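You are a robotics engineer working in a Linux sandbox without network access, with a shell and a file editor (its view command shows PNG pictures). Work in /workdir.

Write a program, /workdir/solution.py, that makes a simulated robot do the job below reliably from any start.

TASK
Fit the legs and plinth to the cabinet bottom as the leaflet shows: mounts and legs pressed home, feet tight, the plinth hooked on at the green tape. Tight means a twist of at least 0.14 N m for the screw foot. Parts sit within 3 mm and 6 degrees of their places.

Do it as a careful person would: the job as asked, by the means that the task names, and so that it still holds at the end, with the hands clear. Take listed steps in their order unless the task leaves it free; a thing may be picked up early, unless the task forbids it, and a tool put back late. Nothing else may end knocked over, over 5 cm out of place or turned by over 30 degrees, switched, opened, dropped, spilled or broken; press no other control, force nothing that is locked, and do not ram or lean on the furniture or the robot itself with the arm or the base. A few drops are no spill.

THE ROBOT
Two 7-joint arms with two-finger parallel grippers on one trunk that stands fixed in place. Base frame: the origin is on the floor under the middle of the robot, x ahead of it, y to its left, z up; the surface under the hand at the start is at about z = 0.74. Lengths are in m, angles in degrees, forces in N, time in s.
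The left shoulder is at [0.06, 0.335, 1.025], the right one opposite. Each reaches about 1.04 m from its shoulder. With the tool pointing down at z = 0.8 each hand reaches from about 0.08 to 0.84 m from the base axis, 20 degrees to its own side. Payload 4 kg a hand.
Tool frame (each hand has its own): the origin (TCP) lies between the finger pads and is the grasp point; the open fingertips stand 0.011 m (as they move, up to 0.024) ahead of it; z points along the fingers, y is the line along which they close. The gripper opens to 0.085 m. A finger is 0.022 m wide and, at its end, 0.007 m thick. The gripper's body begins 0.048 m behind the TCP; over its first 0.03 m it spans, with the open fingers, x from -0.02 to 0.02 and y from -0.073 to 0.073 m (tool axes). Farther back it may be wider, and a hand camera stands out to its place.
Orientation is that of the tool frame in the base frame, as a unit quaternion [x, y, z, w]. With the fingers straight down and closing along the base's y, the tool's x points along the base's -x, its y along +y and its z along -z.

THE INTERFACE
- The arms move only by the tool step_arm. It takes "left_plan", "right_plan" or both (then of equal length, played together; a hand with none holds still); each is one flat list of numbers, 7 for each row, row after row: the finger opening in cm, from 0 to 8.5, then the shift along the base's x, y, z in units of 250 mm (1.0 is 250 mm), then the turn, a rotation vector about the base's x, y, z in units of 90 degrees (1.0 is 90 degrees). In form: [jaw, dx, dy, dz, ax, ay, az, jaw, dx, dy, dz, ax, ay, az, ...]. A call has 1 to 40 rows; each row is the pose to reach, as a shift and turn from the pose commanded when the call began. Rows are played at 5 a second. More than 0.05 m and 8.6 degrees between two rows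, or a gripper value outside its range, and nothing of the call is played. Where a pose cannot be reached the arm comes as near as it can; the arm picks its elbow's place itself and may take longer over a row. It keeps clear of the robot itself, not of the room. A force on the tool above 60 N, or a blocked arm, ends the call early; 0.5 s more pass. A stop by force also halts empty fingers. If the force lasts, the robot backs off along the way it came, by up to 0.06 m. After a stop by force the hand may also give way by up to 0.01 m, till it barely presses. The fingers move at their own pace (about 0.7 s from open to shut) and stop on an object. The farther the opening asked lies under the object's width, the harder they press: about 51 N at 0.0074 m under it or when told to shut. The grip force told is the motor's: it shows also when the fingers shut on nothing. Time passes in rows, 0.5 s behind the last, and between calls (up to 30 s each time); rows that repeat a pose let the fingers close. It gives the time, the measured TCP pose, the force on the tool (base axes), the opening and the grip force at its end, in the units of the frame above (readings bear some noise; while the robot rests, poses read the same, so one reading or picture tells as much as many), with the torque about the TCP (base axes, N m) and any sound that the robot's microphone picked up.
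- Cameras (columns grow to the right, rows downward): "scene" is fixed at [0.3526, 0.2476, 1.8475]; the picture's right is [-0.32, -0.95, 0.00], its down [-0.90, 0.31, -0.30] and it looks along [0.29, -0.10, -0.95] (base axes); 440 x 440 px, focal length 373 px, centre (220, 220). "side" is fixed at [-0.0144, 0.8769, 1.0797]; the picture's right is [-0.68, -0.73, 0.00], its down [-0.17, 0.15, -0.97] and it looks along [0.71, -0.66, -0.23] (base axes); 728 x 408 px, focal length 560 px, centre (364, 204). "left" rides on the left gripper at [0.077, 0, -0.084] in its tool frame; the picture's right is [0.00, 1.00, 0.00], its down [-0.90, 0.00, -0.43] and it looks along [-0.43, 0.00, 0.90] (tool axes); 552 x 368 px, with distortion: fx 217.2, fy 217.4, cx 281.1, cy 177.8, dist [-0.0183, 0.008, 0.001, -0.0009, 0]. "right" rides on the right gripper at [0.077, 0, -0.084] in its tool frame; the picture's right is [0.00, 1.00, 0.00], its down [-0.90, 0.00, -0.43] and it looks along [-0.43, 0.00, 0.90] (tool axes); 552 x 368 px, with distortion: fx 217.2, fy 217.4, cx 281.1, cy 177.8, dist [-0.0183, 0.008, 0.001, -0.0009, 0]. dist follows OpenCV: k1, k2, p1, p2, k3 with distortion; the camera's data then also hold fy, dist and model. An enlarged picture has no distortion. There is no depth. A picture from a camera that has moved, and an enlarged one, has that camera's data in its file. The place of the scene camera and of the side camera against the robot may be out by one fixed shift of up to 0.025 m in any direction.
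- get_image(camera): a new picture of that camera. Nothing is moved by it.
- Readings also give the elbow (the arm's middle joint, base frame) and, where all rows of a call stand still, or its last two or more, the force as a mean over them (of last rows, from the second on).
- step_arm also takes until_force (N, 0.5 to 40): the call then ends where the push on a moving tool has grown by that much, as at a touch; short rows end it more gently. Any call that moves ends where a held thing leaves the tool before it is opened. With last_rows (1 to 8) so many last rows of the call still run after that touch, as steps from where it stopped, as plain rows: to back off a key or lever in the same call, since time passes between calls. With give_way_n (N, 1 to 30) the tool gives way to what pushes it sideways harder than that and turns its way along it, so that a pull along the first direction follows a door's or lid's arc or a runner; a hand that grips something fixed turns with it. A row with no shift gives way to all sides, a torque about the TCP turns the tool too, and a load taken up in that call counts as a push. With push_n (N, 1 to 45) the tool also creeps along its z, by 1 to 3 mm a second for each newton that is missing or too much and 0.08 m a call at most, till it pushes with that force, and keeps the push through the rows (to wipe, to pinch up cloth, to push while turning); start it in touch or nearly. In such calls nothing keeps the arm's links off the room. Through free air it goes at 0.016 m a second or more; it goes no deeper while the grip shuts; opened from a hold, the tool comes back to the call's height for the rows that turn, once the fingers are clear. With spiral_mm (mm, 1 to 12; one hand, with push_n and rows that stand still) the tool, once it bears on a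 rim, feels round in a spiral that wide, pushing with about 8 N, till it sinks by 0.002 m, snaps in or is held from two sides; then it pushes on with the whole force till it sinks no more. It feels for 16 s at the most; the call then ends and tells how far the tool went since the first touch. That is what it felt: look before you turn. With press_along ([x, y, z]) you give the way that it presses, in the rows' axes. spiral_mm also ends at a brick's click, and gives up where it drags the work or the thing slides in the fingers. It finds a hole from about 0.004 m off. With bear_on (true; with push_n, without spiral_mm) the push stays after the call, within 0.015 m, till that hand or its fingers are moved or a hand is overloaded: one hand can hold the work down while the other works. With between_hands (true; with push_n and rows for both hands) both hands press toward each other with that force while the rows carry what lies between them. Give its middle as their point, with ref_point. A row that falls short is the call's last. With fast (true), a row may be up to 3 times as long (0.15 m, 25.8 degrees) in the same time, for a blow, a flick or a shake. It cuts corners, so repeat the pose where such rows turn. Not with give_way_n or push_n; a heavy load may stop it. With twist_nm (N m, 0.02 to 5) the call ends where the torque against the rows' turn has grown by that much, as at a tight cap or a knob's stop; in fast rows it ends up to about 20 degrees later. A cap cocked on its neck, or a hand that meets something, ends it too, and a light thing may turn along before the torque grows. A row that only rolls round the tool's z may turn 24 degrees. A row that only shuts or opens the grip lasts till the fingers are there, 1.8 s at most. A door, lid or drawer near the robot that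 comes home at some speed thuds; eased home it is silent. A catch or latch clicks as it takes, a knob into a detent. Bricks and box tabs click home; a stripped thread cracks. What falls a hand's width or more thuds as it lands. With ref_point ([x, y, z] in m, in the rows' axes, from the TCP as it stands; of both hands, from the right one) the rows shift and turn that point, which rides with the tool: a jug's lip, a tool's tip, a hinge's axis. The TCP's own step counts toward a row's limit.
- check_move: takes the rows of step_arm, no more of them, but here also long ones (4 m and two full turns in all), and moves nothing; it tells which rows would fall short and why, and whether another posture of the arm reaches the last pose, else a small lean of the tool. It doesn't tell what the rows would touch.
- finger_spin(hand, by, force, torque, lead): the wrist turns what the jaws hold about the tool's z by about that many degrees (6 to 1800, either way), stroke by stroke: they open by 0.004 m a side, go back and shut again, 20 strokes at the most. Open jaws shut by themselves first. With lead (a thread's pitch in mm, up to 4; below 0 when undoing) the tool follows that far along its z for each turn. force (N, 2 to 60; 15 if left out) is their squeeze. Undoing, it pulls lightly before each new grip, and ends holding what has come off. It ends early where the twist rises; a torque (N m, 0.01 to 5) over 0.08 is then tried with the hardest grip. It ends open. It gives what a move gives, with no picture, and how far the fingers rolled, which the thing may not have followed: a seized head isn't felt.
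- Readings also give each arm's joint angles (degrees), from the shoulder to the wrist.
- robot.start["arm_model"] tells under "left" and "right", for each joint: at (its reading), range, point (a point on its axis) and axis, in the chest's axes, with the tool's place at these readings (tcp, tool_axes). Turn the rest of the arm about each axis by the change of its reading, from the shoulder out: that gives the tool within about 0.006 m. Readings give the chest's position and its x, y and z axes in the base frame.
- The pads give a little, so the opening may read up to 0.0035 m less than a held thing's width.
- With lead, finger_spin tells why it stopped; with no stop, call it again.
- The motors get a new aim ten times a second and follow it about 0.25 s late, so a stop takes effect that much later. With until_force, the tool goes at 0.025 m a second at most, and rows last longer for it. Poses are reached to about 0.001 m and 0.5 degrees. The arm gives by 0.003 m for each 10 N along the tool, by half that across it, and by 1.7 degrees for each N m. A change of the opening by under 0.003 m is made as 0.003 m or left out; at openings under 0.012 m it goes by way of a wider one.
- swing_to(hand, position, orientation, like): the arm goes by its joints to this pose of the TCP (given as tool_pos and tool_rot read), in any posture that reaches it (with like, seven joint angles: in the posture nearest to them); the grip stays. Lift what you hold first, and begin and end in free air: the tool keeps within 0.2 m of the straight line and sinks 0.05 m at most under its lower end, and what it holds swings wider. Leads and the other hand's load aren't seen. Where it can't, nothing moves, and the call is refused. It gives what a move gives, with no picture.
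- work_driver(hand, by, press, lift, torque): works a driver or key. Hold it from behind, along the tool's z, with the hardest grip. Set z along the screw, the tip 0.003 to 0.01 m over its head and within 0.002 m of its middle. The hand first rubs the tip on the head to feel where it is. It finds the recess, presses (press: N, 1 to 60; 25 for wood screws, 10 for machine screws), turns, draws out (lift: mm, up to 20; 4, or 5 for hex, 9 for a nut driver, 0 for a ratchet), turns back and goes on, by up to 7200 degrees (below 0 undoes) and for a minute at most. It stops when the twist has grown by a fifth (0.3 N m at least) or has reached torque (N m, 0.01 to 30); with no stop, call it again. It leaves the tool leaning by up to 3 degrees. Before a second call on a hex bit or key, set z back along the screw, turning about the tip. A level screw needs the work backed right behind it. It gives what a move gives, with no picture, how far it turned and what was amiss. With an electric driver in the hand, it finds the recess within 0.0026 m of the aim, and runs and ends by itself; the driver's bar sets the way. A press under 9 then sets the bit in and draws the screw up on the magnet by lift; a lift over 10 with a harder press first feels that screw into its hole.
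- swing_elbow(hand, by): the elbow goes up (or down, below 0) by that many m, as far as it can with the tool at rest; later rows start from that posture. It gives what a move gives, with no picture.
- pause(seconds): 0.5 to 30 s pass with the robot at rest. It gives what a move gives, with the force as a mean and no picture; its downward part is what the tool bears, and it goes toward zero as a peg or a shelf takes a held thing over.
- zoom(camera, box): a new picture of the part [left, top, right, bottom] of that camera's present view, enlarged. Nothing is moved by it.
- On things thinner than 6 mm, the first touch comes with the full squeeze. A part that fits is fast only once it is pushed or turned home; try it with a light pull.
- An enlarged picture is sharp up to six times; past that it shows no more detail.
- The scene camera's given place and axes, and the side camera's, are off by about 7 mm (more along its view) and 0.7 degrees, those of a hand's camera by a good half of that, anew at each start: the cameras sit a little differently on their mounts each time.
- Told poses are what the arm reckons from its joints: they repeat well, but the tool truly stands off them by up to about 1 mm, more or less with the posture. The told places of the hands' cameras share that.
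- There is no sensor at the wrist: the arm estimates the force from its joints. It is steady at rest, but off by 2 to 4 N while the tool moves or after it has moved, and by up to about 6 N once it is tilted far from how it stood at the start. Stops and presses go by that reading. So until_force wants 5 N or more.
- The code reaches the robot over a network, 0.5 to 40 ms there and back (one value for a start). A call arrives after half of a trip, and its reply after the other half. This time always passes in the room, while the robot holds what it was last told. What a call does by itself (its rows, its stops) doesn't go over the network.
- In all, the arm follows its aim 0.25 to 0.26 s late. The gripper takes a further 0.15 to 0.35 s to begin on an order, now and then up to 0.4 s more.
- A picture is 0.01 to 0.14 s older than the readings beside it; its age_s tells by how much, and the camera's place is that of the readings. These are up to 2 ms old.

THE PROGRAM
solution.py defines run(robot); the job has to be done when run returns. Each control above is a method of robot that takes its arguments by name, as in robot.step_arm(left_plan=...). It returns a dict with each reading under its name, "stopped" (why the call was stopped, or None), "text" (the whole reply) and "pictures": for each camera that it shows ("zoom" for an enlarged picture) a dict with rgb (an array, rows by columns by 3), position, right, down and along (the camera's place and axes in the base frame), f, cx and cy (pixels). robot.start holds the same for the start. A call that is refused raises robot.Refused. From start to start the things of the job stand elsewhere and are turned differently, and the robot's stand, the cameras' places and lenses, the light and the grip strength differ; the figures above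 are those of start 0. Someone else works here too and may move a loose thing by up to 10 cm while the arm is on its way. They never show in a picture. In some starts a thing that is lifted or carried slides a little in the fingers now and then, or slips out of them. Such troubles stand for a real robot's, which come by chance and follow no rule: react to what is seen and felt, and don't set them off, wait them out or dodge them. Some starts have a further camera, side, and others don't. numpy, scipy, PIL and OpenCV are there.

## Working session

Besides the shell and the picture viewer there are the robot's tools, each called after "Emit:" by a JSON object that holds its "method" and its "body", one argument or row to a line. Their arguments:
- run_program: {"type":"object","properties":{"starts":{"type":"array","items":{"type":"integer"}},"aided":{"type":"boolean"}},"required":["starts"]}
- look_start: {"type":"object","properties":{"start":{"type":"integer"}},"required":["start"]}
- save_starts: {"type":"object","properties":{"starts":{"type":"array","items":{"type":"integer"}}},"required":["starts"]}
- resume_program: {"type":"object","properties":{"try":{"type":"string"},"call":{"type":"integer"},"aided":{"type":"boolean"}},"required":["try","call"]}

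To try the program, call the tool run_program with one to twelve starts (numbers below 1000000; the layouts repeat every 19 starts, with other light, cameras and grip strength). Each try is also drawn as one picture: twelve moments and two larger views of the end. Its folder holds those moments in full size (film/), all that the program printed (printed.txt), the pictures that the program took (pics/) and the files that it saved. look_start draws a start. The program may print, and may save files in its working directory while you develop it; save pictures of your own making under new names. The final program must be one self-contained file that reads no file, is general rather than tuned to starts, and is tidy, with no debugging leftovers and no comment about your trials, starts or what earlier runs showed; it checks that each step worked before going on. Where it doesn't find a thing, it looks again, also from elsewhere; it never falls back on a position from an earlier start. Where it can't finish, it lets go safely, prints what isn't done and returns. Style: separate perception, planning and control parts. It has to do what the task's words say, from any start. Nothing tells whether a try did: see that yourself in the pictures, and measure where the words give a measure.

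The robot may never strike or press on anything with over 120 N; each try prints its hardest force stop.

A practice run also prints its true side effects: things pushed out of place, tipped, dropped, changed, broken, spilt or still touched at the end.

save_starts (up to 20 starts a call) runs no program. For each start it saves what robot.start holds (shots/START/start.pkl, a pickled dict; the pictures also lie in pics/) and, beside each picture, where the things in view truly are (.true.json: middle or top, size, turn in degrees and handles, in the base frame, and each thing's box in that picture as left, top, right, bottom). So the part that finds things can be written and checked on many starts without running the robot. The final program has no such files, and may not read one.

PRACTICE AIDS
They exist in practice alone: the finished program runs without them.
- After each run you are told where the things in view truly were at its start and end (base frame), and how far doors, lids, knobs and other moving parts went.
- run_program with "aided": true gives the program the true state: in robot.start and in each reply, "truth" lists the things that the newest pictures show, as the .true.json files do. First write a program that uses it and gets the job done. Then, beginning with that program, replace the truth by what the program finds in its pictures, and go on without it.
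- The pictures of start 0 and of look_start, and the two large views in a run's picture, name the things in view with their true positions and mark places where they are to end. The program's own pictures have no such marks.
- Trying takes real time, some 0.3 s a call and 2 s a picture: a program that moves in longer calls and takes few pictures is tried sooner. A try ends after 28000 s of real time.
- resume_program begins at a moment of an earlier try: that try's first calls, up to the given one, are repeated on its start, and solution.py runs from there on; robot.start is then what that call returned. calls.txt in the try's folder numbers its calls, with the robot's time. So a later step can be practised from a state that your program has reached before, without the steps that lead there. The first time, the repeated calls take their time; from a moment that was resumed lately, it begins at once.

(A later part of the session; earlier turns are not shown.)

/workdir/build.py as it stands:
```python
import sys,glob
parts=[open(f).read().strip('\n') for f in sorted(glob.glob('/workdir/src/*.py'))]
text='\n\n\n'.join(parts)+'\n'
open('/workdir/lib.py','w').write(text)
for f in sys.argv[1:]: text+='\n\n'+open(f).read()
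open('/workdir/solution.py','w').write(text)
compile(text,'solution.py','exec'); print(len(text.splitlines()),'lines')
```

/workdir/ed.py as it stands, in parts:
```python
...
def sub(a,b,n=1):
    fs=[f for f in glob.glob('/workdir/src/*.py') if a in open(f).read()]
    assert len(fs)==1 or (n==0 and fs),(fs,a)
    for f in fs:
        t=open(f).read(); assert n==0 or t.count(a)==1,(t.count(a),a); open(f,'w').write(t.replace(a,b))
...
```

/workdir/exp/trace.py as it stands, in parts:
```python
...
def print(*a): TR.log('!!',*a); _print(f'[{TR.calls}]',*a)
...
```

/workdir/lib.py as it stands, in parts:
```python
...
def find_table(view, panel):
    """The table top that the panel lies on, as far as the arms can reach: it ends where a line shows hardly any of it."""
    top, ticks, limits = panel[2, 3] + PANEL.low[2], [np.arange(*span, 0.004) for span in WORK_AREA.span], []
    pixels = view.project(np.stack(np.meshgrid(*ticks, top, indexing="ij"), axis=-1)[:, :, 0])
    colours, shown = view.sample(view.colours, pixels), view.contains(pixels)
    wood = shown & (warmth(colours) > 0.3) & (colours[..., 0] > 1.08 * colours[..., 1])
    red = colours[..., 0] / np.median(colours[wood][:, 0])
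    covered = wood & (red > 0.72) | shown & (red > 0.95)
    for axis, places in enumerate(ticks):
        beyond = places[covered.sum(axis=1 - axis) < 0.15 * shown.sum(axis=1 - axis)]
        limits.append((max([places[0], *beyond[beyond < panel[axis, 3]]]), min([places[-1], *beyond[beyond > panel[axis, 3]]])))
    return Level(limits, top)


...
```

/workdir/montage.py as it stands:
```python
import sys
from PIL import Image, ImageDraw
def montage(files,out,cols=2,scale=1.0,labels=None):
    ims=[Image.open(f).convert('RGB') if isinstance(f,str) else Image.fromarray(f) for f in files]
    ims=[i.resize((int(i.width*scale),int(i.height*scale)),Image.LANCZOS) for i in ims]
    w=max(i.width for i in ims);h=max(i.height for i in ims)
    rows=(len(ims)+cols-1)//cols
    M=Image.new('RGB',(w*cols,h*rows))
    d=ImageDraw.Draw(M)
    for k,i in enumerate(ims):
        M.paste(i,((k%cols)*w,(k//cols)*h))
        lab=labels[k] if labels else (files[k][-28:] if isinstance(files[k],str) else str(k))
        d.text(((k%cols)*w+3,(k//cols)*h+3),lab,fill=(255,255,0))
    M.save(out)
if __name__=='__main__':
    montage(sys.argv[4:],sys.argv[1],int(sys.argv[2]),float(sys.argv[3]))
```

```bash
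cd /workdir; cat ed.py dbg.sh sm.sh lg.sh t_common.py t_refind.py; cat exp/trace.py; ls runs/023_start44 | tail -60
```

```text
import glob
def sub(a,b,n=1):
    fs=[f for f in glob.glob('/workdir/src/*.py') if a in open(f).read()]
    assert len(fs)==1 or (n==0 and fs),(fs,a)
    for f in fs:
        t=open(f).read(); assert n==0 or t.count(a)==1,(t.count(a),a); open(f,'w').write(t.replace(a,b))
def between(a,b,new):
    fs=[f for f in glob.glob('/workdir/src/*.py') if a in open(f).read()]; assert len(fs)==1,(fs,a)
    t=open(fs[0]).read(); assert t.count(a)==1,a; i=t.index(a); j=t.index(b,i+1) if b else len(t)
    open(fs[0],'w').write(t[:i]+new+t[j:])
#!/bin/bash
# usage: dbg.sh [stop_after|-] [state.pkl]
cd /workdir; : > exp/_opt.py
[ -n "$1" ] && [ "$1" != "-" ] && echo "STOP_AFTER=$1" >> exp/_opt.py
[ -n "$2" ] && python3 -c "import base64,sys;print('RESUME=%r'%base64.b64encode(open('$2','rb').read()).decode())" >> exp/_opt.py
[ -f exp/_extra.py ] && cat exp/_extra.py >> exp/_opt.py
python3 build.py exp/trace.py exp/_opt.py
#!/bin/bash
# sm.sh run : per-start summary of a traced run
cd /workdir
for d in runs/$1_start*; do python3 - $d <<'P'
import sys,re,os
import numpy as np
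d=sys.argv[1]; L=open(d+'/log.txt').read().split('\n') if os.path.exists(d+'/log.txt') else []
tr=[re.sub(r'\[ *(\d+) .*?\] !! (Trouble: )?',r'\1 ',l)[:70] for l in L if '!!' in l]
tot=[];cur=None
for l in L:
    if '=== foot' in l or '=== plinth' in l or 'END' in l:
        if cur is not None: tot.append(cur)
        cur=None
    m=re.search(r'total (-?\d+)',l)
    if m: cur=int(m[1])
w=[]
for l in L:
    m=re.search(r'FINAL (\w+) (\d) err \[(.*?)\] tilt .*?/(\S+) yaw (\S+)/(\S+)',l)
    if m:
        e=np.linalg.norm([float(x) for x in m[3].split()]); a=0
        if m[1] in('clip','plinth'): a=abs((float(m[5])-float(m[6])+180)%360-180)
        w.append((m[1],e,a))
f=lambda ks:'%.1fmm/%.0f'%(max([e for k,e,a in w if k in ks],default=-1),max([a for k,e,a in w if k in ks],default=-1))
end=[l for l in L if 'END' in l]
print(d[5:],end[0][:13] if end else 'NO END','n',len(w),'base',f(('mount','leg','foot')),'clip',f(('clip',)),'plinth',f(('plinth',)),'feet',tot,*tr[:10],sep=' | ')
P
done
#!/bin/bash
# lg.sh run from to : compact log between call numbers
awk -v a=${2:-0} -v b=${3:-99999} '{n=substr($0,2,4)+0; if(n>=a&&n<=b) print}' /workdir/runs/$1/log.txt | sed -e 's/the commanded pose is now the measured one//; s/(left hand)//; s/(right hand)//; s/step_ //; s/ hand would fall short: row [0-9, ]*//; s/(1 is at the shoulder)//; s/  */ /g' | cut -c1-${W:-210}
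from lib import *
from dev import *
from montage import montage
import time,sys,os
np.set_printoptions(precision=2,suppress=True,linewidth=200)
K={k.name:k for k in KINDS}
def draw(v,pieces,pose,im=None,col=(255,0,0),count=200):
    if im is None: im=np.clip(v.colours,0,255).astype(np.uint8).copy(); im[v.hidden>0,1]=np.maximum(im[v.hidden>0,1],70)
    for p in np.clip(v.project(apply(pose,outline(v,pieces,pose,count)[0])),-9,9999): cv2.circle(im,(int(round(p[0])),int(round(p[1]))),0,col,-1)
    return im
def kview(f):
    d=pickle.load(open(f,'rb')); v=View.__new__(View)
    v.colours=d['rgb'].astype(np.float32); v.height,v.width=v.colours.shape[:2]
    v.hidden=np.unpackbits(d['hidden'])[:v.height*v.width].reshape(v.height,v.width).copy()
    v.pose,v.told,v.focal,v.centre=d['pose'],d['told'],d['focal'],d['centre']
    return v,d
def bench_of(s):
    b=Bench(s['panel']); b.fitted={(K[k],h):v for (k,h),v in s['fitted'].items()}; b.loose=[Part(K[k],p) for k,p in s['loose']]
    b.rack,b.stand,b.leaflet=s['rack'],s['stand'],s.get('leaflet')
    return b
from t_plan import *
def err(kind,pose,T):
    T=[t for t in T if KIND.get(t['name']) is kind]
    c=apply(pose,kind.middle+{CLIP:[0.0098,0,0],PLINTH:[0,0.005,0]}.get(kind,[0,0,0]))
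    if not T: return 99,0
    t=min(T,key=lambda t:np.linalg.norm(np.array(t['centre'])-c))
    return np.linalg.norm((c-t['centre'])[:2])*1e3, abs(angle_between(pose[:3,2],UP)-t['tilt'])
if __name__=='__main__':
  n=0; E=[]; t0=time.time()
  for f in sorted(sum([glob.glob(f'runs/{r}*/k*_refind.pkl') for r in sys.argv[1:]],[])):
    v,d=kview(f); k=K[d['kind']]; p=Part(k,d['believed']); r=refind(v,p,d['panel']); n+=1
    e0=err(k,p.pose,d['truth']); e=err(k,r.pose,d['truth']) if r else None
    if e: E.append(e[0])
    if e is None or e[0]>3 or e[1]>5: print(f[5:],k.name,'believed',np.round(e0,1),'found',e and (np.round(e,1),round(r.support,2)))
  print(n,np.percentile(E,[50,90,99]),time.time()-t0)
# ---------------- development tracing ----------------
import pickle, time, traceback, os
np.set_printoptions(precision=1,suppress=True,linewidth=220)
_print=print
def print(*a): TR.log('!!',*a); _print(f'[{TR.calls}]',*a)
class TR:
    job=None; robot=None; n=0; calls=0; truth=[]; last=None; depth=0; clock=0
    @staticmethod
    def log(*a):
        with open('log.txt','a') as f: _print(f'[{TR.calls:4d} {TR.clock:6.1f}]',*a,file=f)
class Spy:
    def __init__(s,robot): s._r=robot; s.start=robot.start; s.Refused=robot.Refused
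    def __getattr__(s,name):
        f=getattr(s._r,name)
        def g(**k):
            TR.calls+=1
            r=f(**k); TR.clock=r.get('clock',TR.clock)
            if r.get('truth') and name=='zoom': TR.truth=r['truth']
            if name=='step_arm' and 'truth' in r and r['truth']: TR.truth=r['truth']
            if name=='zoom': TR.last=r['pictures']['zoom']
            if name=='check_move':
                if 'fall short' in r['text']: TR.log('   check:',r['text'][:170].replace('\n',' '))
                return r
            h=k.get('hand') or ('left' if 'left_plan' in k else 'right')
            if name!='zoom':
                with open('joints.txt','a') as jf: _print(TR.calls,f'{TR.clock:.1f}',name,h[0],len(k.get(h+'_plan',()))//7,np.array(r[h+'_tool_pos'])*1e3,r[h+'_tool_rot'],r[h+'_joint angles'],r[h+'_width'],r[h+'_wrist_force'],r[h+'_ft_torque'],' '.join(l for l in r['text'].split('\n') if not l.startswith(('left_','right_','chest','clock')))[:200],file=jf)
            heard=[l for l in r['text'].split('\n') if l.startswith('heard') or 'went since' in l]
            opts={a:b for a,b in k.items() if 'plan' not in a and a not in('press_along','position','orientation','like')}
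            if name!='zoom' and (r['stopped'] or heard or name!='step_arm' or 'push_n' in k or 'out of reach' in r['text']) and not (name=='swing_to' and not r['stopped']):
                TR.log('  ',name[:5],h[0],opts,np.array(r[h+'_tool_pos'])*1e3,'F',r[h+'_wrist_force'],'M',r[h+'_ft_torque'],'w',r[h+'_width'],'|',(r['stopped'] or '')[8:130],'|',' '.join(heard),('SHORT',r[h+'_joint angles']) if 'out of reach' in r['text'] else '')
            return r
        return g
NAMES={'mount':'leg mount','leg':'cabinet leg','foot':'screw foot','clip':'plinth clip','plinth':'plinth board'}
def versus(kind,pose):
    T=[t for t in TR.truth if t['name']==NAMES[kind.name]]
    if not T: return ''
    c=apply(pose,kind.middle+{CLIP:[0.0098,0,0],PLINTH:[0,0.005,0]}.get(kind,[0,0,0]))
    t=min(T,key=lambda t:np.linalg.norm(np.array(t['centre'])-c))
    ax=pose[:3,2]; yaw=heading(pose[:3,0]) if kind is CLIP else heading(pose[:3,0])-90 if kind is PLINTH else heading(ax)
    return f"err {(c-t['centre'])*1e3} tilt {angle_between(ax,UP):.1f}/{t.get('tilt')} yaw {yaw:.1f}/{t.get('yaw')}"
def shot(tag,view,shapes):
    im=np.clip(view.colours,0,255).astype(np.uint8).copy(); im[view.hidden>0,1]=np.maximum(im[view.hidden>0,1],80)
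    for (pieces,pose),col in zip(shapes,itertools.chain([(255,255,0),(255,0,0)] if len(shapes)==2 else [],itertools.repeat((255,0,0)))):
        if pose is None: continue
        for p in np.clip(view.project(apply(pose,outline(view,pieces,pose,200)[0])),-9,9999): cv2.circle(im,(int(round(p[0])),int(round(p[1]))),0,col,-1)
    cv2.imwrite(f'v{TR.calls:04d}_{tag}.jpg',im[...,::-1],[cv2.IMWRITE_JPEG_QUALITY,92])
def keep(tag,view,**k):
    d=dict(k,rgb=np.clip(view.colours,0,255).astype(np.uint8),hidden=np.packbits(view.hidden>0),pose=view.pose,told=view.told,focal=view.focal,centre=view.centre,truth=TR.truth)
    pickle.dump(d,open(f'k{TR.calls:04d}_{tag}.pkl','wb'))
def wrap(owner,name,after=None,before=None):
    f=owner[name] if isinstance(owner,dict) else getattr(owner,name)
    def g(*a,**k):
        c=before(*a,**k) if before else None
        r=f(*a,**k)
        if after: after(r,c,*a,**k)
        return r
    if isinstance(owner,dict): owner[name]=g
    else: setattr(owner,name,g)
G=globals()
def a_refind(r,c,view,part,panel):
    TR.log(' refind',part.kind.name,None if r is None else f'sup {r.support:.2f} moved {(r.middle-part.middle)*1e3} '+versus(part.kind,r.pose))
    shot('refind',view,[(part.kind.pieces,part.pose),(part.kind.pieces,r and r.pose)]); keep('refind',view,kind=part.kind.name,believed=part.pose,panel=panel)
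wrap(G,'refind',a_refind)
def a_held(r,c,view,kind,grasp):
    tool=view.told@inverse(CAMERA_IN_TOOL)
    TR.log(' held',kind.name,None if r is None else f'shift {(apply(r,kind.middle)-apply(grasp,kind.middle))*1e3} turn {rotation_vector(r[:3,:3]@grasp[:3,:3].T)} '+versus(kind,tool@r),'| before',versus(kind,tool@grasp))
    shot('held',view,[(kind.pieces,tool@grasp),(kind.pieces,None if r is None else tool@r)]); keep('held',view,kind=kind.name,believed=grasp)
wrap(G,'find_held',a_held)
def a_sight(r,c,b,view,hole):
    TR.log(' sight',hole,r,(b.panel[:3,3]-c[:3,3])*1e3,panel_err(b.panel))
    pieces=[apply(b.fitted[k,hole],p) for k in (MOUNT,LEG,FOOT) if (k,hole) in b.fitted for p in k.pieces] or [HOLES[hole]+circle(HOLE_RADIUS,0)]
    shot('sight',view,[(pieces,c),(pieces,b.panel if r else None)]); keep('sight',view,pieces=pieces,believed=c,hole=hole)
wrap(Bench,'sight',a_sight,lambda b,view,hole:b.panel)
def panel_err(P):
    T=[t for t in TR.truth if 'panel' in t['name']]
    return f"panel err {(P[:3,3]-[0,0,0.009]-T[0]['centre'])*1e3} yaw {heading(P[:3,0]):.2f}/{T[0]['yaw']+90}" if T else f'panel {P[:3,3]*1e3} {heading(P[:3,0]):.2f}'
def a_survey(r,c,b,view):
    TR.log('survey',panel_err(b.panel),'loose',' '.join(p.kind.name[0] for p in b.loose),'missing',[b.missing(k) for k in KINDS],'leaflet',b.leaflet is not None,'rack',b.rack is not None)
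    view.hidden[:]=0
    shot('survey',view,[(p.kind.pieces,p.pose) for p in b.parts()]+[([LEAFLET_FACE],b.leaflet)]+[([PANEL_TOP],b.panel)]*3)
wrap(Bench,'survey',a_survey,lambda b,view:keep('survey',view,state=bstate(b)) if len(b.fitted)%3==0 else None)
def a_gather(r,c,b,view,*a):
    if view.width<700: TR.log(' search',[p.kind.name+' '+versus(p.kind,p.pose) for p in b.loose[c:]]); shot('search',view,[(p.kind.pieces,p.pose) for p in b.loose[c:]]+[([PANEL_TOP],None)]*3)
wrap(Bench,'gather',a_gather,lambda b,view,*a:(view.width<700 and keep('search',view,state=bstate(b),table=b.table.span),len(b.loose))[1])
wrap(G,'seam_clarity',lambda r,c,view,pose:(TR.log(f' seam {r:.1f}',versus(LEG,pose)),shot('seam',view,[(LEG.pieces,pose)])))
wrap(G,'plan_move',lambda m,c,b,arms,part,goal,**k:TR.log(' plan',part.kind.name,part.middle*1e3,'LR'[m.arm],f'cost {m.cost:.1f} lean {angle_between(m.pick[:3,2],-UP):.0f} w {m.width} final {m.final} cpu {time.process_time()-c:.1f}'),lambda *a,**k:time.process_time())
wrap(G,'calibrate',lambda r,c,views,panel,*a:TR.log(' calib',len(views),r[0][:3,3]*1e3,rotation_vector(r[0][:3,:3])*10,len(a[2]) if len(a)>2 else '',panel_err(r[1])))
def foot_yaw(h):
    T=[t for t in TR.truth if t['name']=='screw foot']; P=[t for t in TR.truth if t['name']=='cabinet leg']
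    if not T: return None
    near=lambda T:min(T,key=lambda t:np.linalg.norm(np.array(t['centre'])[:2]-h.pose[:2,3]))
    t=near(T); return t['yaw']-(near(P)['yaw'] if P else 0),t['centre'][2]
def a_twist(r,c,h,s,t,left):
    y=foot_yaw(h); txt=''
    if y and c:
        d=wrapped(c[0]-y[0]-r[0])+r[0]; TR.spun+=d; txt=f'true {d:.0f} total {TR.spun:.0f} z {y[1]}'
    if r[1] or left<130: TR.log(f'   twisted {r[0]:.1f} of {left:.0f}',r[1],txt)
wrap(Hand,'twist',a_twist,lambda h,*a:foot_yaw(h))
wrap(Assembly,'screw_tight',before=lambda *a:setattr(TR,'spun',0))
def a_seated(r,c,view,kind,seat):
    TR.log(' seated',kind.name,None if r is None else f'off {(r[:3,3]-seat[:3,3])*1e3} turn {rotation_vector(r[:3,:3]@seat[:3,:3].T)[2]:.1f} '+versus(kind,r))
    shot('seated',view,[(kind.pieces,seat),(kind.pieces,r)]); keep('seated',view,kind=kind.name,believed=seat)
wrap(G,'find_seated',a_seated)
def bstate(b): return dict(panel=b.panel,fitted={(k.name,h):v for (k,h),v in b.fitted.items()},loose=[(p.kind.name,p.pose) for p in b.loose],rack=b.rack,stand=b.stand,leaflet=b.leaflet,doubts=b.doubts)
def state(job):
    return dict(bstate(job.bench),cams=[(c.first|{'rgb':np.zeros(np.shape(c.first['rgb'])[:2]+(0,))},c.correction,c.balance) for c in (job.hands[0].camera,job.hands[1].camera,job.scene)],calls=TR.calls,overlooked=job.overlooked)
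def b_fit(job,kind,hole,attempt):
    TR.log(f'=== {kind.name} {hole} attempt {attempt}'); pickle.dump(state(job),open(f'state{TR.calls:04d}.pkl','wb'))
wrap(Assembly,'fit',before=b_fit)
def travel(h,b,end,onward=(),f=Hand.travel):
    try: f(h,b,end,onward)
    except Trouble:
        pickle.dump(dict(state=bstate(b),hand=h.name,joints=h.joints,pose=h.pose,end=end,onward=list(onward),spheres=h.spheres()),open(f'k{TR.calls:04d}_travel.pkl','wb')); raise
Hand.travel=travel
RESUME=None; STOP_AFTER=None
def run(robot):
    global STEPS
    spy=Spy(robot); K={k.name:k for k in KINDS}
    if STOP_AFTER is not None: STEPS=STEPS[:STOP_AFTER]
    if RESUME:
        import base64
        s=pickle.loads(base64.b64decode(RESUME)); TR.calls=s['calls']
        G['colour_balance']=lambda p:None
        spy.start=dict(robot.start,pictures={n:c[0] for n,c in zip(('left','right','scene'),s['cams'])})
    job=TR.job=Assembly(spy)
    if RESUME:
        for c,(_,c.correction,c.balance) in zip((job.hands[0].camera,job.hands[1].camera,job.scene),s['cams']): pass
        b=job.bench=Bench(s['panel']); b.fitted={(K[k],h):v for (k,h),v in s['fitted'].items()}; b.loose=[Part(K[k],p) for k,p in s['loose']]
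        b.rack,b.stand,b.leaflet,b.doubts,job.overlooked=s['rack'],s['stand'],s['leaflet'],s['doubts'],s['overlooked']
        job.calibrate=lambda:None
        for h in job.hands: h.jaw=min(h.width,0.085)
        STEPS=[(k,[h for h in hs if (k,h) not in b.fitted]) for k,hs in STEPS]
    try: job.work()
    except Exception: print(traceback.format_exc())
    TR.log('END')
    if TR.truth and job.bench:
        job.scene.picture(job.scene.size/2,1); T=[t for t in TR.truth if 'panel' in t['name']][0]
        P=frame([*T['centre'][:2],.758],turn(UP,T['yaw']+90))
        M=np.array([t['centre'] for t in TR.truth if t['name'] in('leg mount','cabinet leg')]).reshape(-1,3); H=apply(P,HOLES); num=den=0
        for m in M:
            i=np.linalg.norm((H-m)[:,:2],axis=1).argmin()
            if np.linalg.norm((H[i]-m)[:2])<.008: a=(H[i]-P[:3,3])[:2]; b=(m-P[:3,3])[:2]; num+=a[0]*b[1]-a[1]*b[0]; den+=a@b
        if den: P=turned(P,turn(UP,np.degrees(num/den)),P[:3,3])
        TR.log('FINAL panel',P[:3,3]*1e3,f'{heading(P[:3,0]):.2f}')
        for (k,h) in job.bench.fitted: TR.log('FINAL',k.name,h,versus(k,P@frame(HOLES[h])@SEATS[k]))
v0313_survey.jpg
v0319_refind.jpg
v0328_held.jpg
v0329_sight.jpg
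v0338_sight.jpg
v0339_seated.jpg
v0347_survey.jpg
v0352_refind.jpg
v0360_held.jpg
v0361_sight.jpg
v0373_sight.jpg
v0374_seated.jpg
v0382_survey.jpg
v0388_refind.jpg
v0395_held.jpg
v0396_sight.jpg
v0404_sight.jpg
v0474_survey.jpg
v0480_refind.jpg
v0488_held.jpg
v0489_sight.jpg
v0497_sight.jpg
v0563_survey.jpg
v0569_refind.jpg
v0576_held.jpg
v0577_sight.jpg
v0585_sight.jpg
v0655_survey.jpg
v0661_refind.jpg
v0678_survey.jpg
v0683_refind.jpg
v0693_survey.jpg
v0698_refind.jpg
v0708_survey.jpg
v0714_refind.jpg
v0725_survey.jpg
v0730_search.jpg
v0734_search.jpg
v0738_search.jpg
v0742_search.jpg
v0746_search.jpg
v0756_refind.jpg
v0767_survey.jpg
v0774_refind.jpg
v0785_survey.jpg
v0790_refind.jpg
v0800_survey.jpg
v0805_search.jpg
v0809_search.jpg
v0813_search.jpg
v0817_search.jpg
v0821_search.jpg
v0825_search.jpg
v0833_search.jpg
v0838_search.jpg
v0843_search.jpg
v0847_search.jpg
v0851_search.jpg
v0855_search.jpg
v0859_refind.jpg
```

```bash
cd /workdir; cat > e.py <<'E'
from ed import *
sub("< 0.15 * shown.sum(axis=1 - axis)]","< 0.07 * shown.sum(axis=1 - axis)]")
E
python3 e.py; python3 build.py; W=200 ./lg.sh 023_start44 655 900 | head -70; python3 montage.py view/a.jpg 3 1 runs/023_start44/v0683_refind.jpg runs/023_start44/v0698_refind.jpg runs/023_start44/v0714_refind.jpg runs/023_start44/v0756_refind.jpg runs/023_start44/v0774_refind.jpg runs/023_start48/v0720_refind.jpg
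```

```text
2150 lines
[ 655 1071.0] survey panel err [-0.9 -0.1 0.1] yaw 2.58/3.0 loose p f missing [0, 0, 0, 0, 0] leaflet True rack True
[ 655 1071.0] plan foot [816.6 -50.2 756.4] L cost 0.4 lean 30 w 0.0564 final True cpu 0.3
[ 661 1082.1] refind foot sup 1.20 moved [ 0.7 -0.3 0.4] err [ 0.3 -0.5 0.9] tilt 0.0/0 yaw 160.3/-120.0
[ 668 1093.7] l {} [660.7 371.1 974.4] F [0.7, -0.1, 1.5] M [0.1, 0.1, 0.13] w 0.0459 | in row 4 : the held thing left the tool; | heard: thud 
[ 668 1093.7] !! Trouble: the foot slipped out of the fingers.
[ 670 1097.3] === foot 2 attempt 1
[ 678 1103.1] survey panel err [-0.9 -0.1 0.1] yaw 2.57/3.0 loose p f missing [0, 0, 0, 0, 0] leaflet True rack True
[ 678 1103.1] plan foot [595.3 484.6 764.7] L cost 2.3 lean 11 w 0.0564 final True cpu 0.1
[ 683 1111.5] refind foot None
[ 683 1111.5] !! Trouble: the foot is not where it was.
[ 685 1115.1] === foot 2 attempt 2
[ 693 1121.4] survey panel err [-0.9 -0.1 0.1] yaw 2.57/3.0 loose p f f missing [0, 0, 0, 0, 0] leaflet True rack True
[ 693 1121.4] plan foot [595.3 484.6 764.7] L cost 2.3 lean 11 w 0.0564 final True cpu 0.1
[ 698 1129.7] refind foot None
[ 698 1129.7] !! Trouble: the foot is not where it was.
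[ 700 1133.5] === foot 2 attempt 3
[ 708 1139.9] survey panel err [-0.9 -0.1 0.1] yaw 2.57/3.0 loose p f missing [0, 0, 0, 0, 0] leaflet True rack True
[ 708 1139.9] plan foot [ 451.5 -420.1 764.8] L cost 0.5 lean 40 w 0.0564 final True cpu 0.1
[ 714 1155.7] refind foot None
[ 714 1155.7] !! Trouble: the foot is not where it was.
[ 716 1159.5] === foot 2 attempt 4
[ 725 1168.5] survey panel err [-0.9 -0.1 0.1] yaw 2.57/3.0 loose p f f missing [0, 0, 0, 1, 0] leaflet True rack True
[ 730 1177.5] search []
[ 734 1181.0] search []
[ 738 1184.2] search []
[ 742 1188.4] search []
[ 746 1192.5] search ['foot err [ -61.3 -497.3 -115.4] tilt 70.0/0 yaw -89.9/-95.0']
[ 746 1192.5] plan foot [ 451.3 -420.2 764.8] L cost 4.3 lean 42 w 0.0564 final True cpu 2.8
[ 756 1214.5] refind foot None
[ 756 1214.5] !! Trouble: the foot is not where it was.
[ 758 1219.1] === foot 2 attempt 5
[ 767 1228.1] survey panel err [-0.9 -0.1 0.1] yaw 2.57/3.0 loose p f f f missing [0, 0, 0, 0, 0] leaflet True rack True
[ 767 1228.1] plan foot [ 451.3 -420.2 764.8] L cost 4.3 lean 42 w 0.0564 final True cpu 2.7
[ 774 1246.2] refind foot None
[ 774 1246.2] !! Trouble: the foot is not where it was.
[ 776 1250.4] === foot 2 attempt 6
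[ 785 1259.1] survey panel err [-0.9 -0.1 0.1] yaw 2.57/3.0 loose p f f f missing [0, 0, 0, 0, 0] leaflet True rack True
[ 785 1259.1] plan foot [ 496.7 -408.3 764.6] R cost 4.9 lean 38 w 0.0564 final False cpu 3.0
[ 790 1270.4] refind foot None
[ 790 1270.4] !! Trouble: the foot is not where it was.
[ 792 1274.2] r {'until_force': 15} [ 575.3 -416.7 868.7] F [-0.3, -0.8, 1.9] M [0.09, 0.03, 0.14] w 0.0813 | | ('SHORT', [-7.6, 70.4, -3.4, 28.9, 8.0, 117.4, 84.5])
[ 792 1274.2] === foot 2 attempt 7
[ 800 1281.7] survey panel err [-0.9 -0.1 0.1] yaw 2.57/3.0 loose p f f missing [0, 0, 0, 1, 0] leaflet True rack True
[ 805 1292.2] search []
[ 809 1295.4] search []
[ 813 1298.7] search []
[ 817 1302.8] search []
[ 821 1306.9] search ['foot err [ -61.1 -497.3 -115.4] tilt 70.0/0 yaw -89.7/-95.0']
[ 825 1311.2] search []
[ 833 1325.0] search []
[ 838 1331.5] search []
[ 843 1340.2] search []
[ 847 1344.8] search []
[ 851 1349.5] search []
[ 855 1352.5] search []
[ 855 1352.5] plan foot [595.4 484.6 764.7] L cost 2.7 lean 5 w 0.0564 final True cpu 0.1
[ 859 1357.1] refind foot None
[ 859 1357.1] !! Trouble: the foot is not where it was.
[ 861 1361.2] !! Not done: foot at the near hole away from the tape; plinth
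[ 864 1367.0] END
[ 865 1367.0] FINAL panel [636. 248. 758.] 2.68
[ 865 1367.0] FINAL mount 1 err [ 0.2 0.1 -0.2] tilt 0.0/0 yaw 0.0/18.0
[ 865 1367.0] FINAL mount 3 err [ 0.6 -0.2 -0.2] tilt 0.0/0 yaw 0.0/-116.0
[ 865 1367.0] FINAL mount 0 err [ 0.4 0.2 -0.2] tilt 0.0/0 yaw 0.0/-118.0
[ 865 1367.0] FINAL mount 2 err [-0.2 -0.1 -0.2] tilt 0.0/0 yaw 0.0/-176.0
[ 865 1367.0] FINAL leg 1 err [0.2 0.1 0. ] tilt 0.0/0 yaw 0.0/79.0
[ 865 1367.0] FINAL leg 3 err [ 0.6 -0.2 0. ] tilt 0.0/0 yaw 0.0/107.0
[ 865 1367.0] FINAL leg 0 err [0.4 0.2 0. ] tilt 0.0/0 yaw 0.0/63.0
[ 865 1367.0] FINAL leg 2 err [-0.2 -0.1 0. ] tilt 0.0/0 yaw 0.0/77.0
[ 865 1367.0] FINAL clip 1 err [ 0.6 0.4 -0.1] tilt 0.0/0 yaw -87.3/-88.0
```

View /workdir/view/a.jpg

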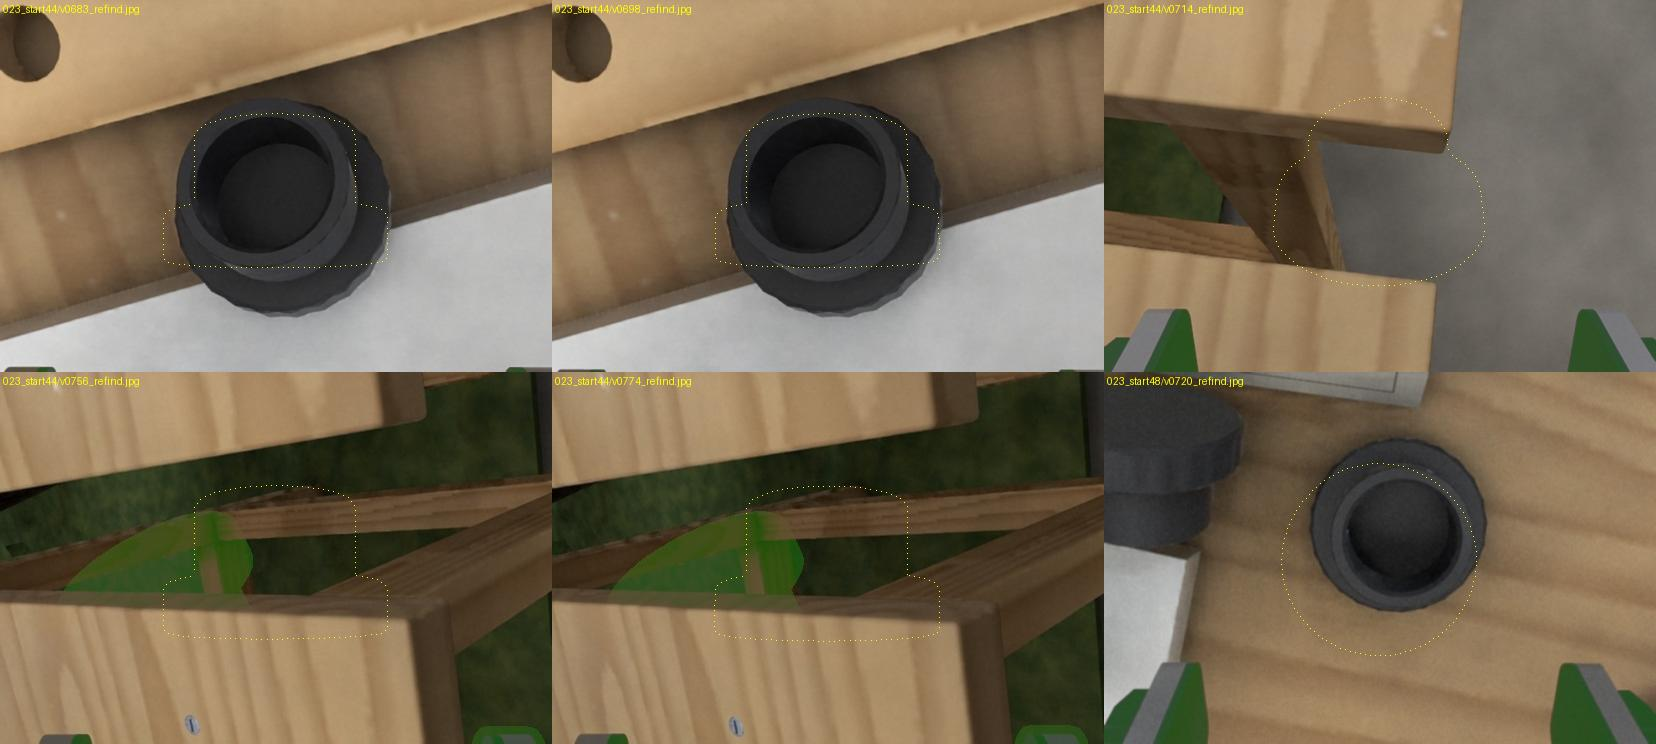

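```bash
cd /workdir; for r in runs/01[2-9]_* runs/02*; do [ -f $r/log.txt ] || continue; n=$(grep -c '=== .* attempt 0' $r/log.txt); p=$(grep -c '=== plinth 0 attempt 0' $r/log.txt); s=$(grep -o 'the [a-z]* slipped' $r/log.txt | awk '{printf "%s ",$2}'); h=$(grep ' held ' $r/log.txt | python3 -c "
import sys,re
o=[]
for l in sys.stdin:
    m=re.search(r'held (\w+) shift \[(.*?)\] turn \[(.*?)\]',l)
    if m:
        a=max(abs(float(x)) for x in m[2].split()); b=max(abs(float(x)) for x in m[3].split())
        if a>2.5 or b>4: o.append('%s(%.0f,%.0f)'%(m[1],a,b))
print(*o)"); echo "${r#runs/} n=$n p=$p | $s| $h"; done | awk '{print}' | grep -v 'n=[0-3] ' | cut -c1-170
```

```text
014_start0 n=15 p=1 | | 
015_start13 n=15 p=1 | | 
015_start15 n=8 p=0 | | mount(3,0) leg(4,6)
015_start16 n=15 p=1 | | leg(2,6)
015_start17 n=8 p=0 | | leg(3,0)
015_start18 n=8 p=0 | | mount(10,0)
015_start2 n=14 p=0 | | 
015_start3 n=15 p=1 | mount leg | 
015_start5 n=15 p=1 | | 
015_start6 n=15 p=1 | leg | 
015_start7 n=8 p=0 | | 
015_start9 n=8 p=0 | | 
018_start0 n=15 p=1 | | 
018_start1 n=15 p=1 | | mount(3,0) foot(3,0)
018_start10 n=15 p=1 | mount leg foot | leg(3,0)
018_start11 n=15 p=1 | | 
018_start12 n=15 p=1 | leg leg | plinth(4,0)
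018_start14 n=10 p=0 | mount leg leg leg | 
018_start15 n=15 p=1 | | 
018_start2 n=15 p=1 | | leg(3,0)
018_start4 n=15 p=1 | | 
018_start7 n=15 p=1 | | 
018_start8 n=10 p=0 | clip | 
018_start9 n=15 p=1 | | 
023_start41 n=15 p=1 | | clip(4,2)
023_start43 n=15 p=1 | leg | plinth(3,0)
023_start44 n=14 p=0 | foot | mount(1,4) clip(2,5)
023_start46 n=15 p=1 | | 
023_start48 n=14 p=0 | clip clip clip foot foot | 
023_start49 n=15 p=1 | | 
023_start50 n=15 p=1 | mount | mount(3,0) clip(5,14)
023_start51 n=15 p=1 | | 
023_start52 n=15 p=1 | | 
023_start54 n=15 p=1 | clip | 
023_start55 n=15 p=1 | | 
023_start56 n=15 p=1 | | 
```

```bash
cd /workdir; grep -h ' refind ' runs/01[89]_*/log.txt runs/02*/log.txt | python3 -c "
import sys,re,collections
import numpy as np
D=collections.defaultdict(list)
for l in sys.stdin:
    m=re.search(r'refind (\w+) sup (\S+) moved .*? err \[(.*?)\] tilt (\S+)/(\S+)',l)
    if m:
        e=np.linalg.norm([float(x) for x in m[3].split()]); D[m[1]].append((float(m[2]),e,float(m[4]),float(m[5])))
for k,v in D.items():
    v=np.array(v); print(k,len(v),np.percentile(v[:,0],[0,2,5,10,25,50]).round(2))
    for r in v[np.argsort(v[:,0])][:7]: print('   ',r.round(2))
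"
```

```text
mount 103 [0.89 1.13 1.14 1.16 1.2  1.2 ]
    [0.89 0.75 0.   0.  ]
    [ 0.97  1.47 28.   28.  ]
    [ 1.13  1.86 28.   28.  ]
    [ 1.13  2.96 28.   28.  ]
    [ 1.14  1.58 28.   28.  ]
    [1.14 1.61 0.   0.  ]
    [ 1.14  1.8  28.   28.  ]
leg 255 [0.78 1.01 1.06 1.09 1.12 1.14]
    [ 0.78 29.45 90.   90.  ]
    [ 0.96  1.93 90.   90.  ]
    [ 0.97  0.91 90.   90.  ]
    [ 0.99  1.16 90.   90.  ]
    [ 1.01  2.69 90.   90.  ]
    [ 1.01  1.36 90.   90.  ]
    [ 1.02  3.84 90.   90.  ]
clip 62 [0.91 1.04 1.06 1.11 1.16 1.2 ]
    [0.91 4.59 0.   0.  ]
    [1.04 1.42 0.   0.  ]
    [1.04 1.36 0.   0.  ]
    [1.06 1.28 0.   0.  ]
    [1.09 0.46 0.   0.  ]
    [1.1  0.45 0.   0.  ]
    [1.11 0.81 0.   0.  ]
foot 94 [0.79 0.92 1.   1.11 1.19 1.2 ]
    [0.79 0.54 0.   0.  ]
    [0.8  0.57 0.   0.  ]
    [0.94 0.14 0.   0.  ]
    [0.95 1.48 0.   0.  ]
    [0.99 0.65 0.   0.  ]
    [1.   0.62 0.   0.  ]
    [1.   0.76 0.   0.  ]
plinth 40 [0.96 0.96 0.96 0.96 0.98 0.99]
    [0.96 1.82 0.   0.  ]
    [0.96 1.94 0.   0.  ]
    [0.96 1.7  0.   0.  ]
    [0.96 0.99 0.   0.  ]
    [0.96 1.58 0.   0.  ]
    [0.96 0.86 0.   0.  ]
    [0.97 1.53 0.   0.  ]
```

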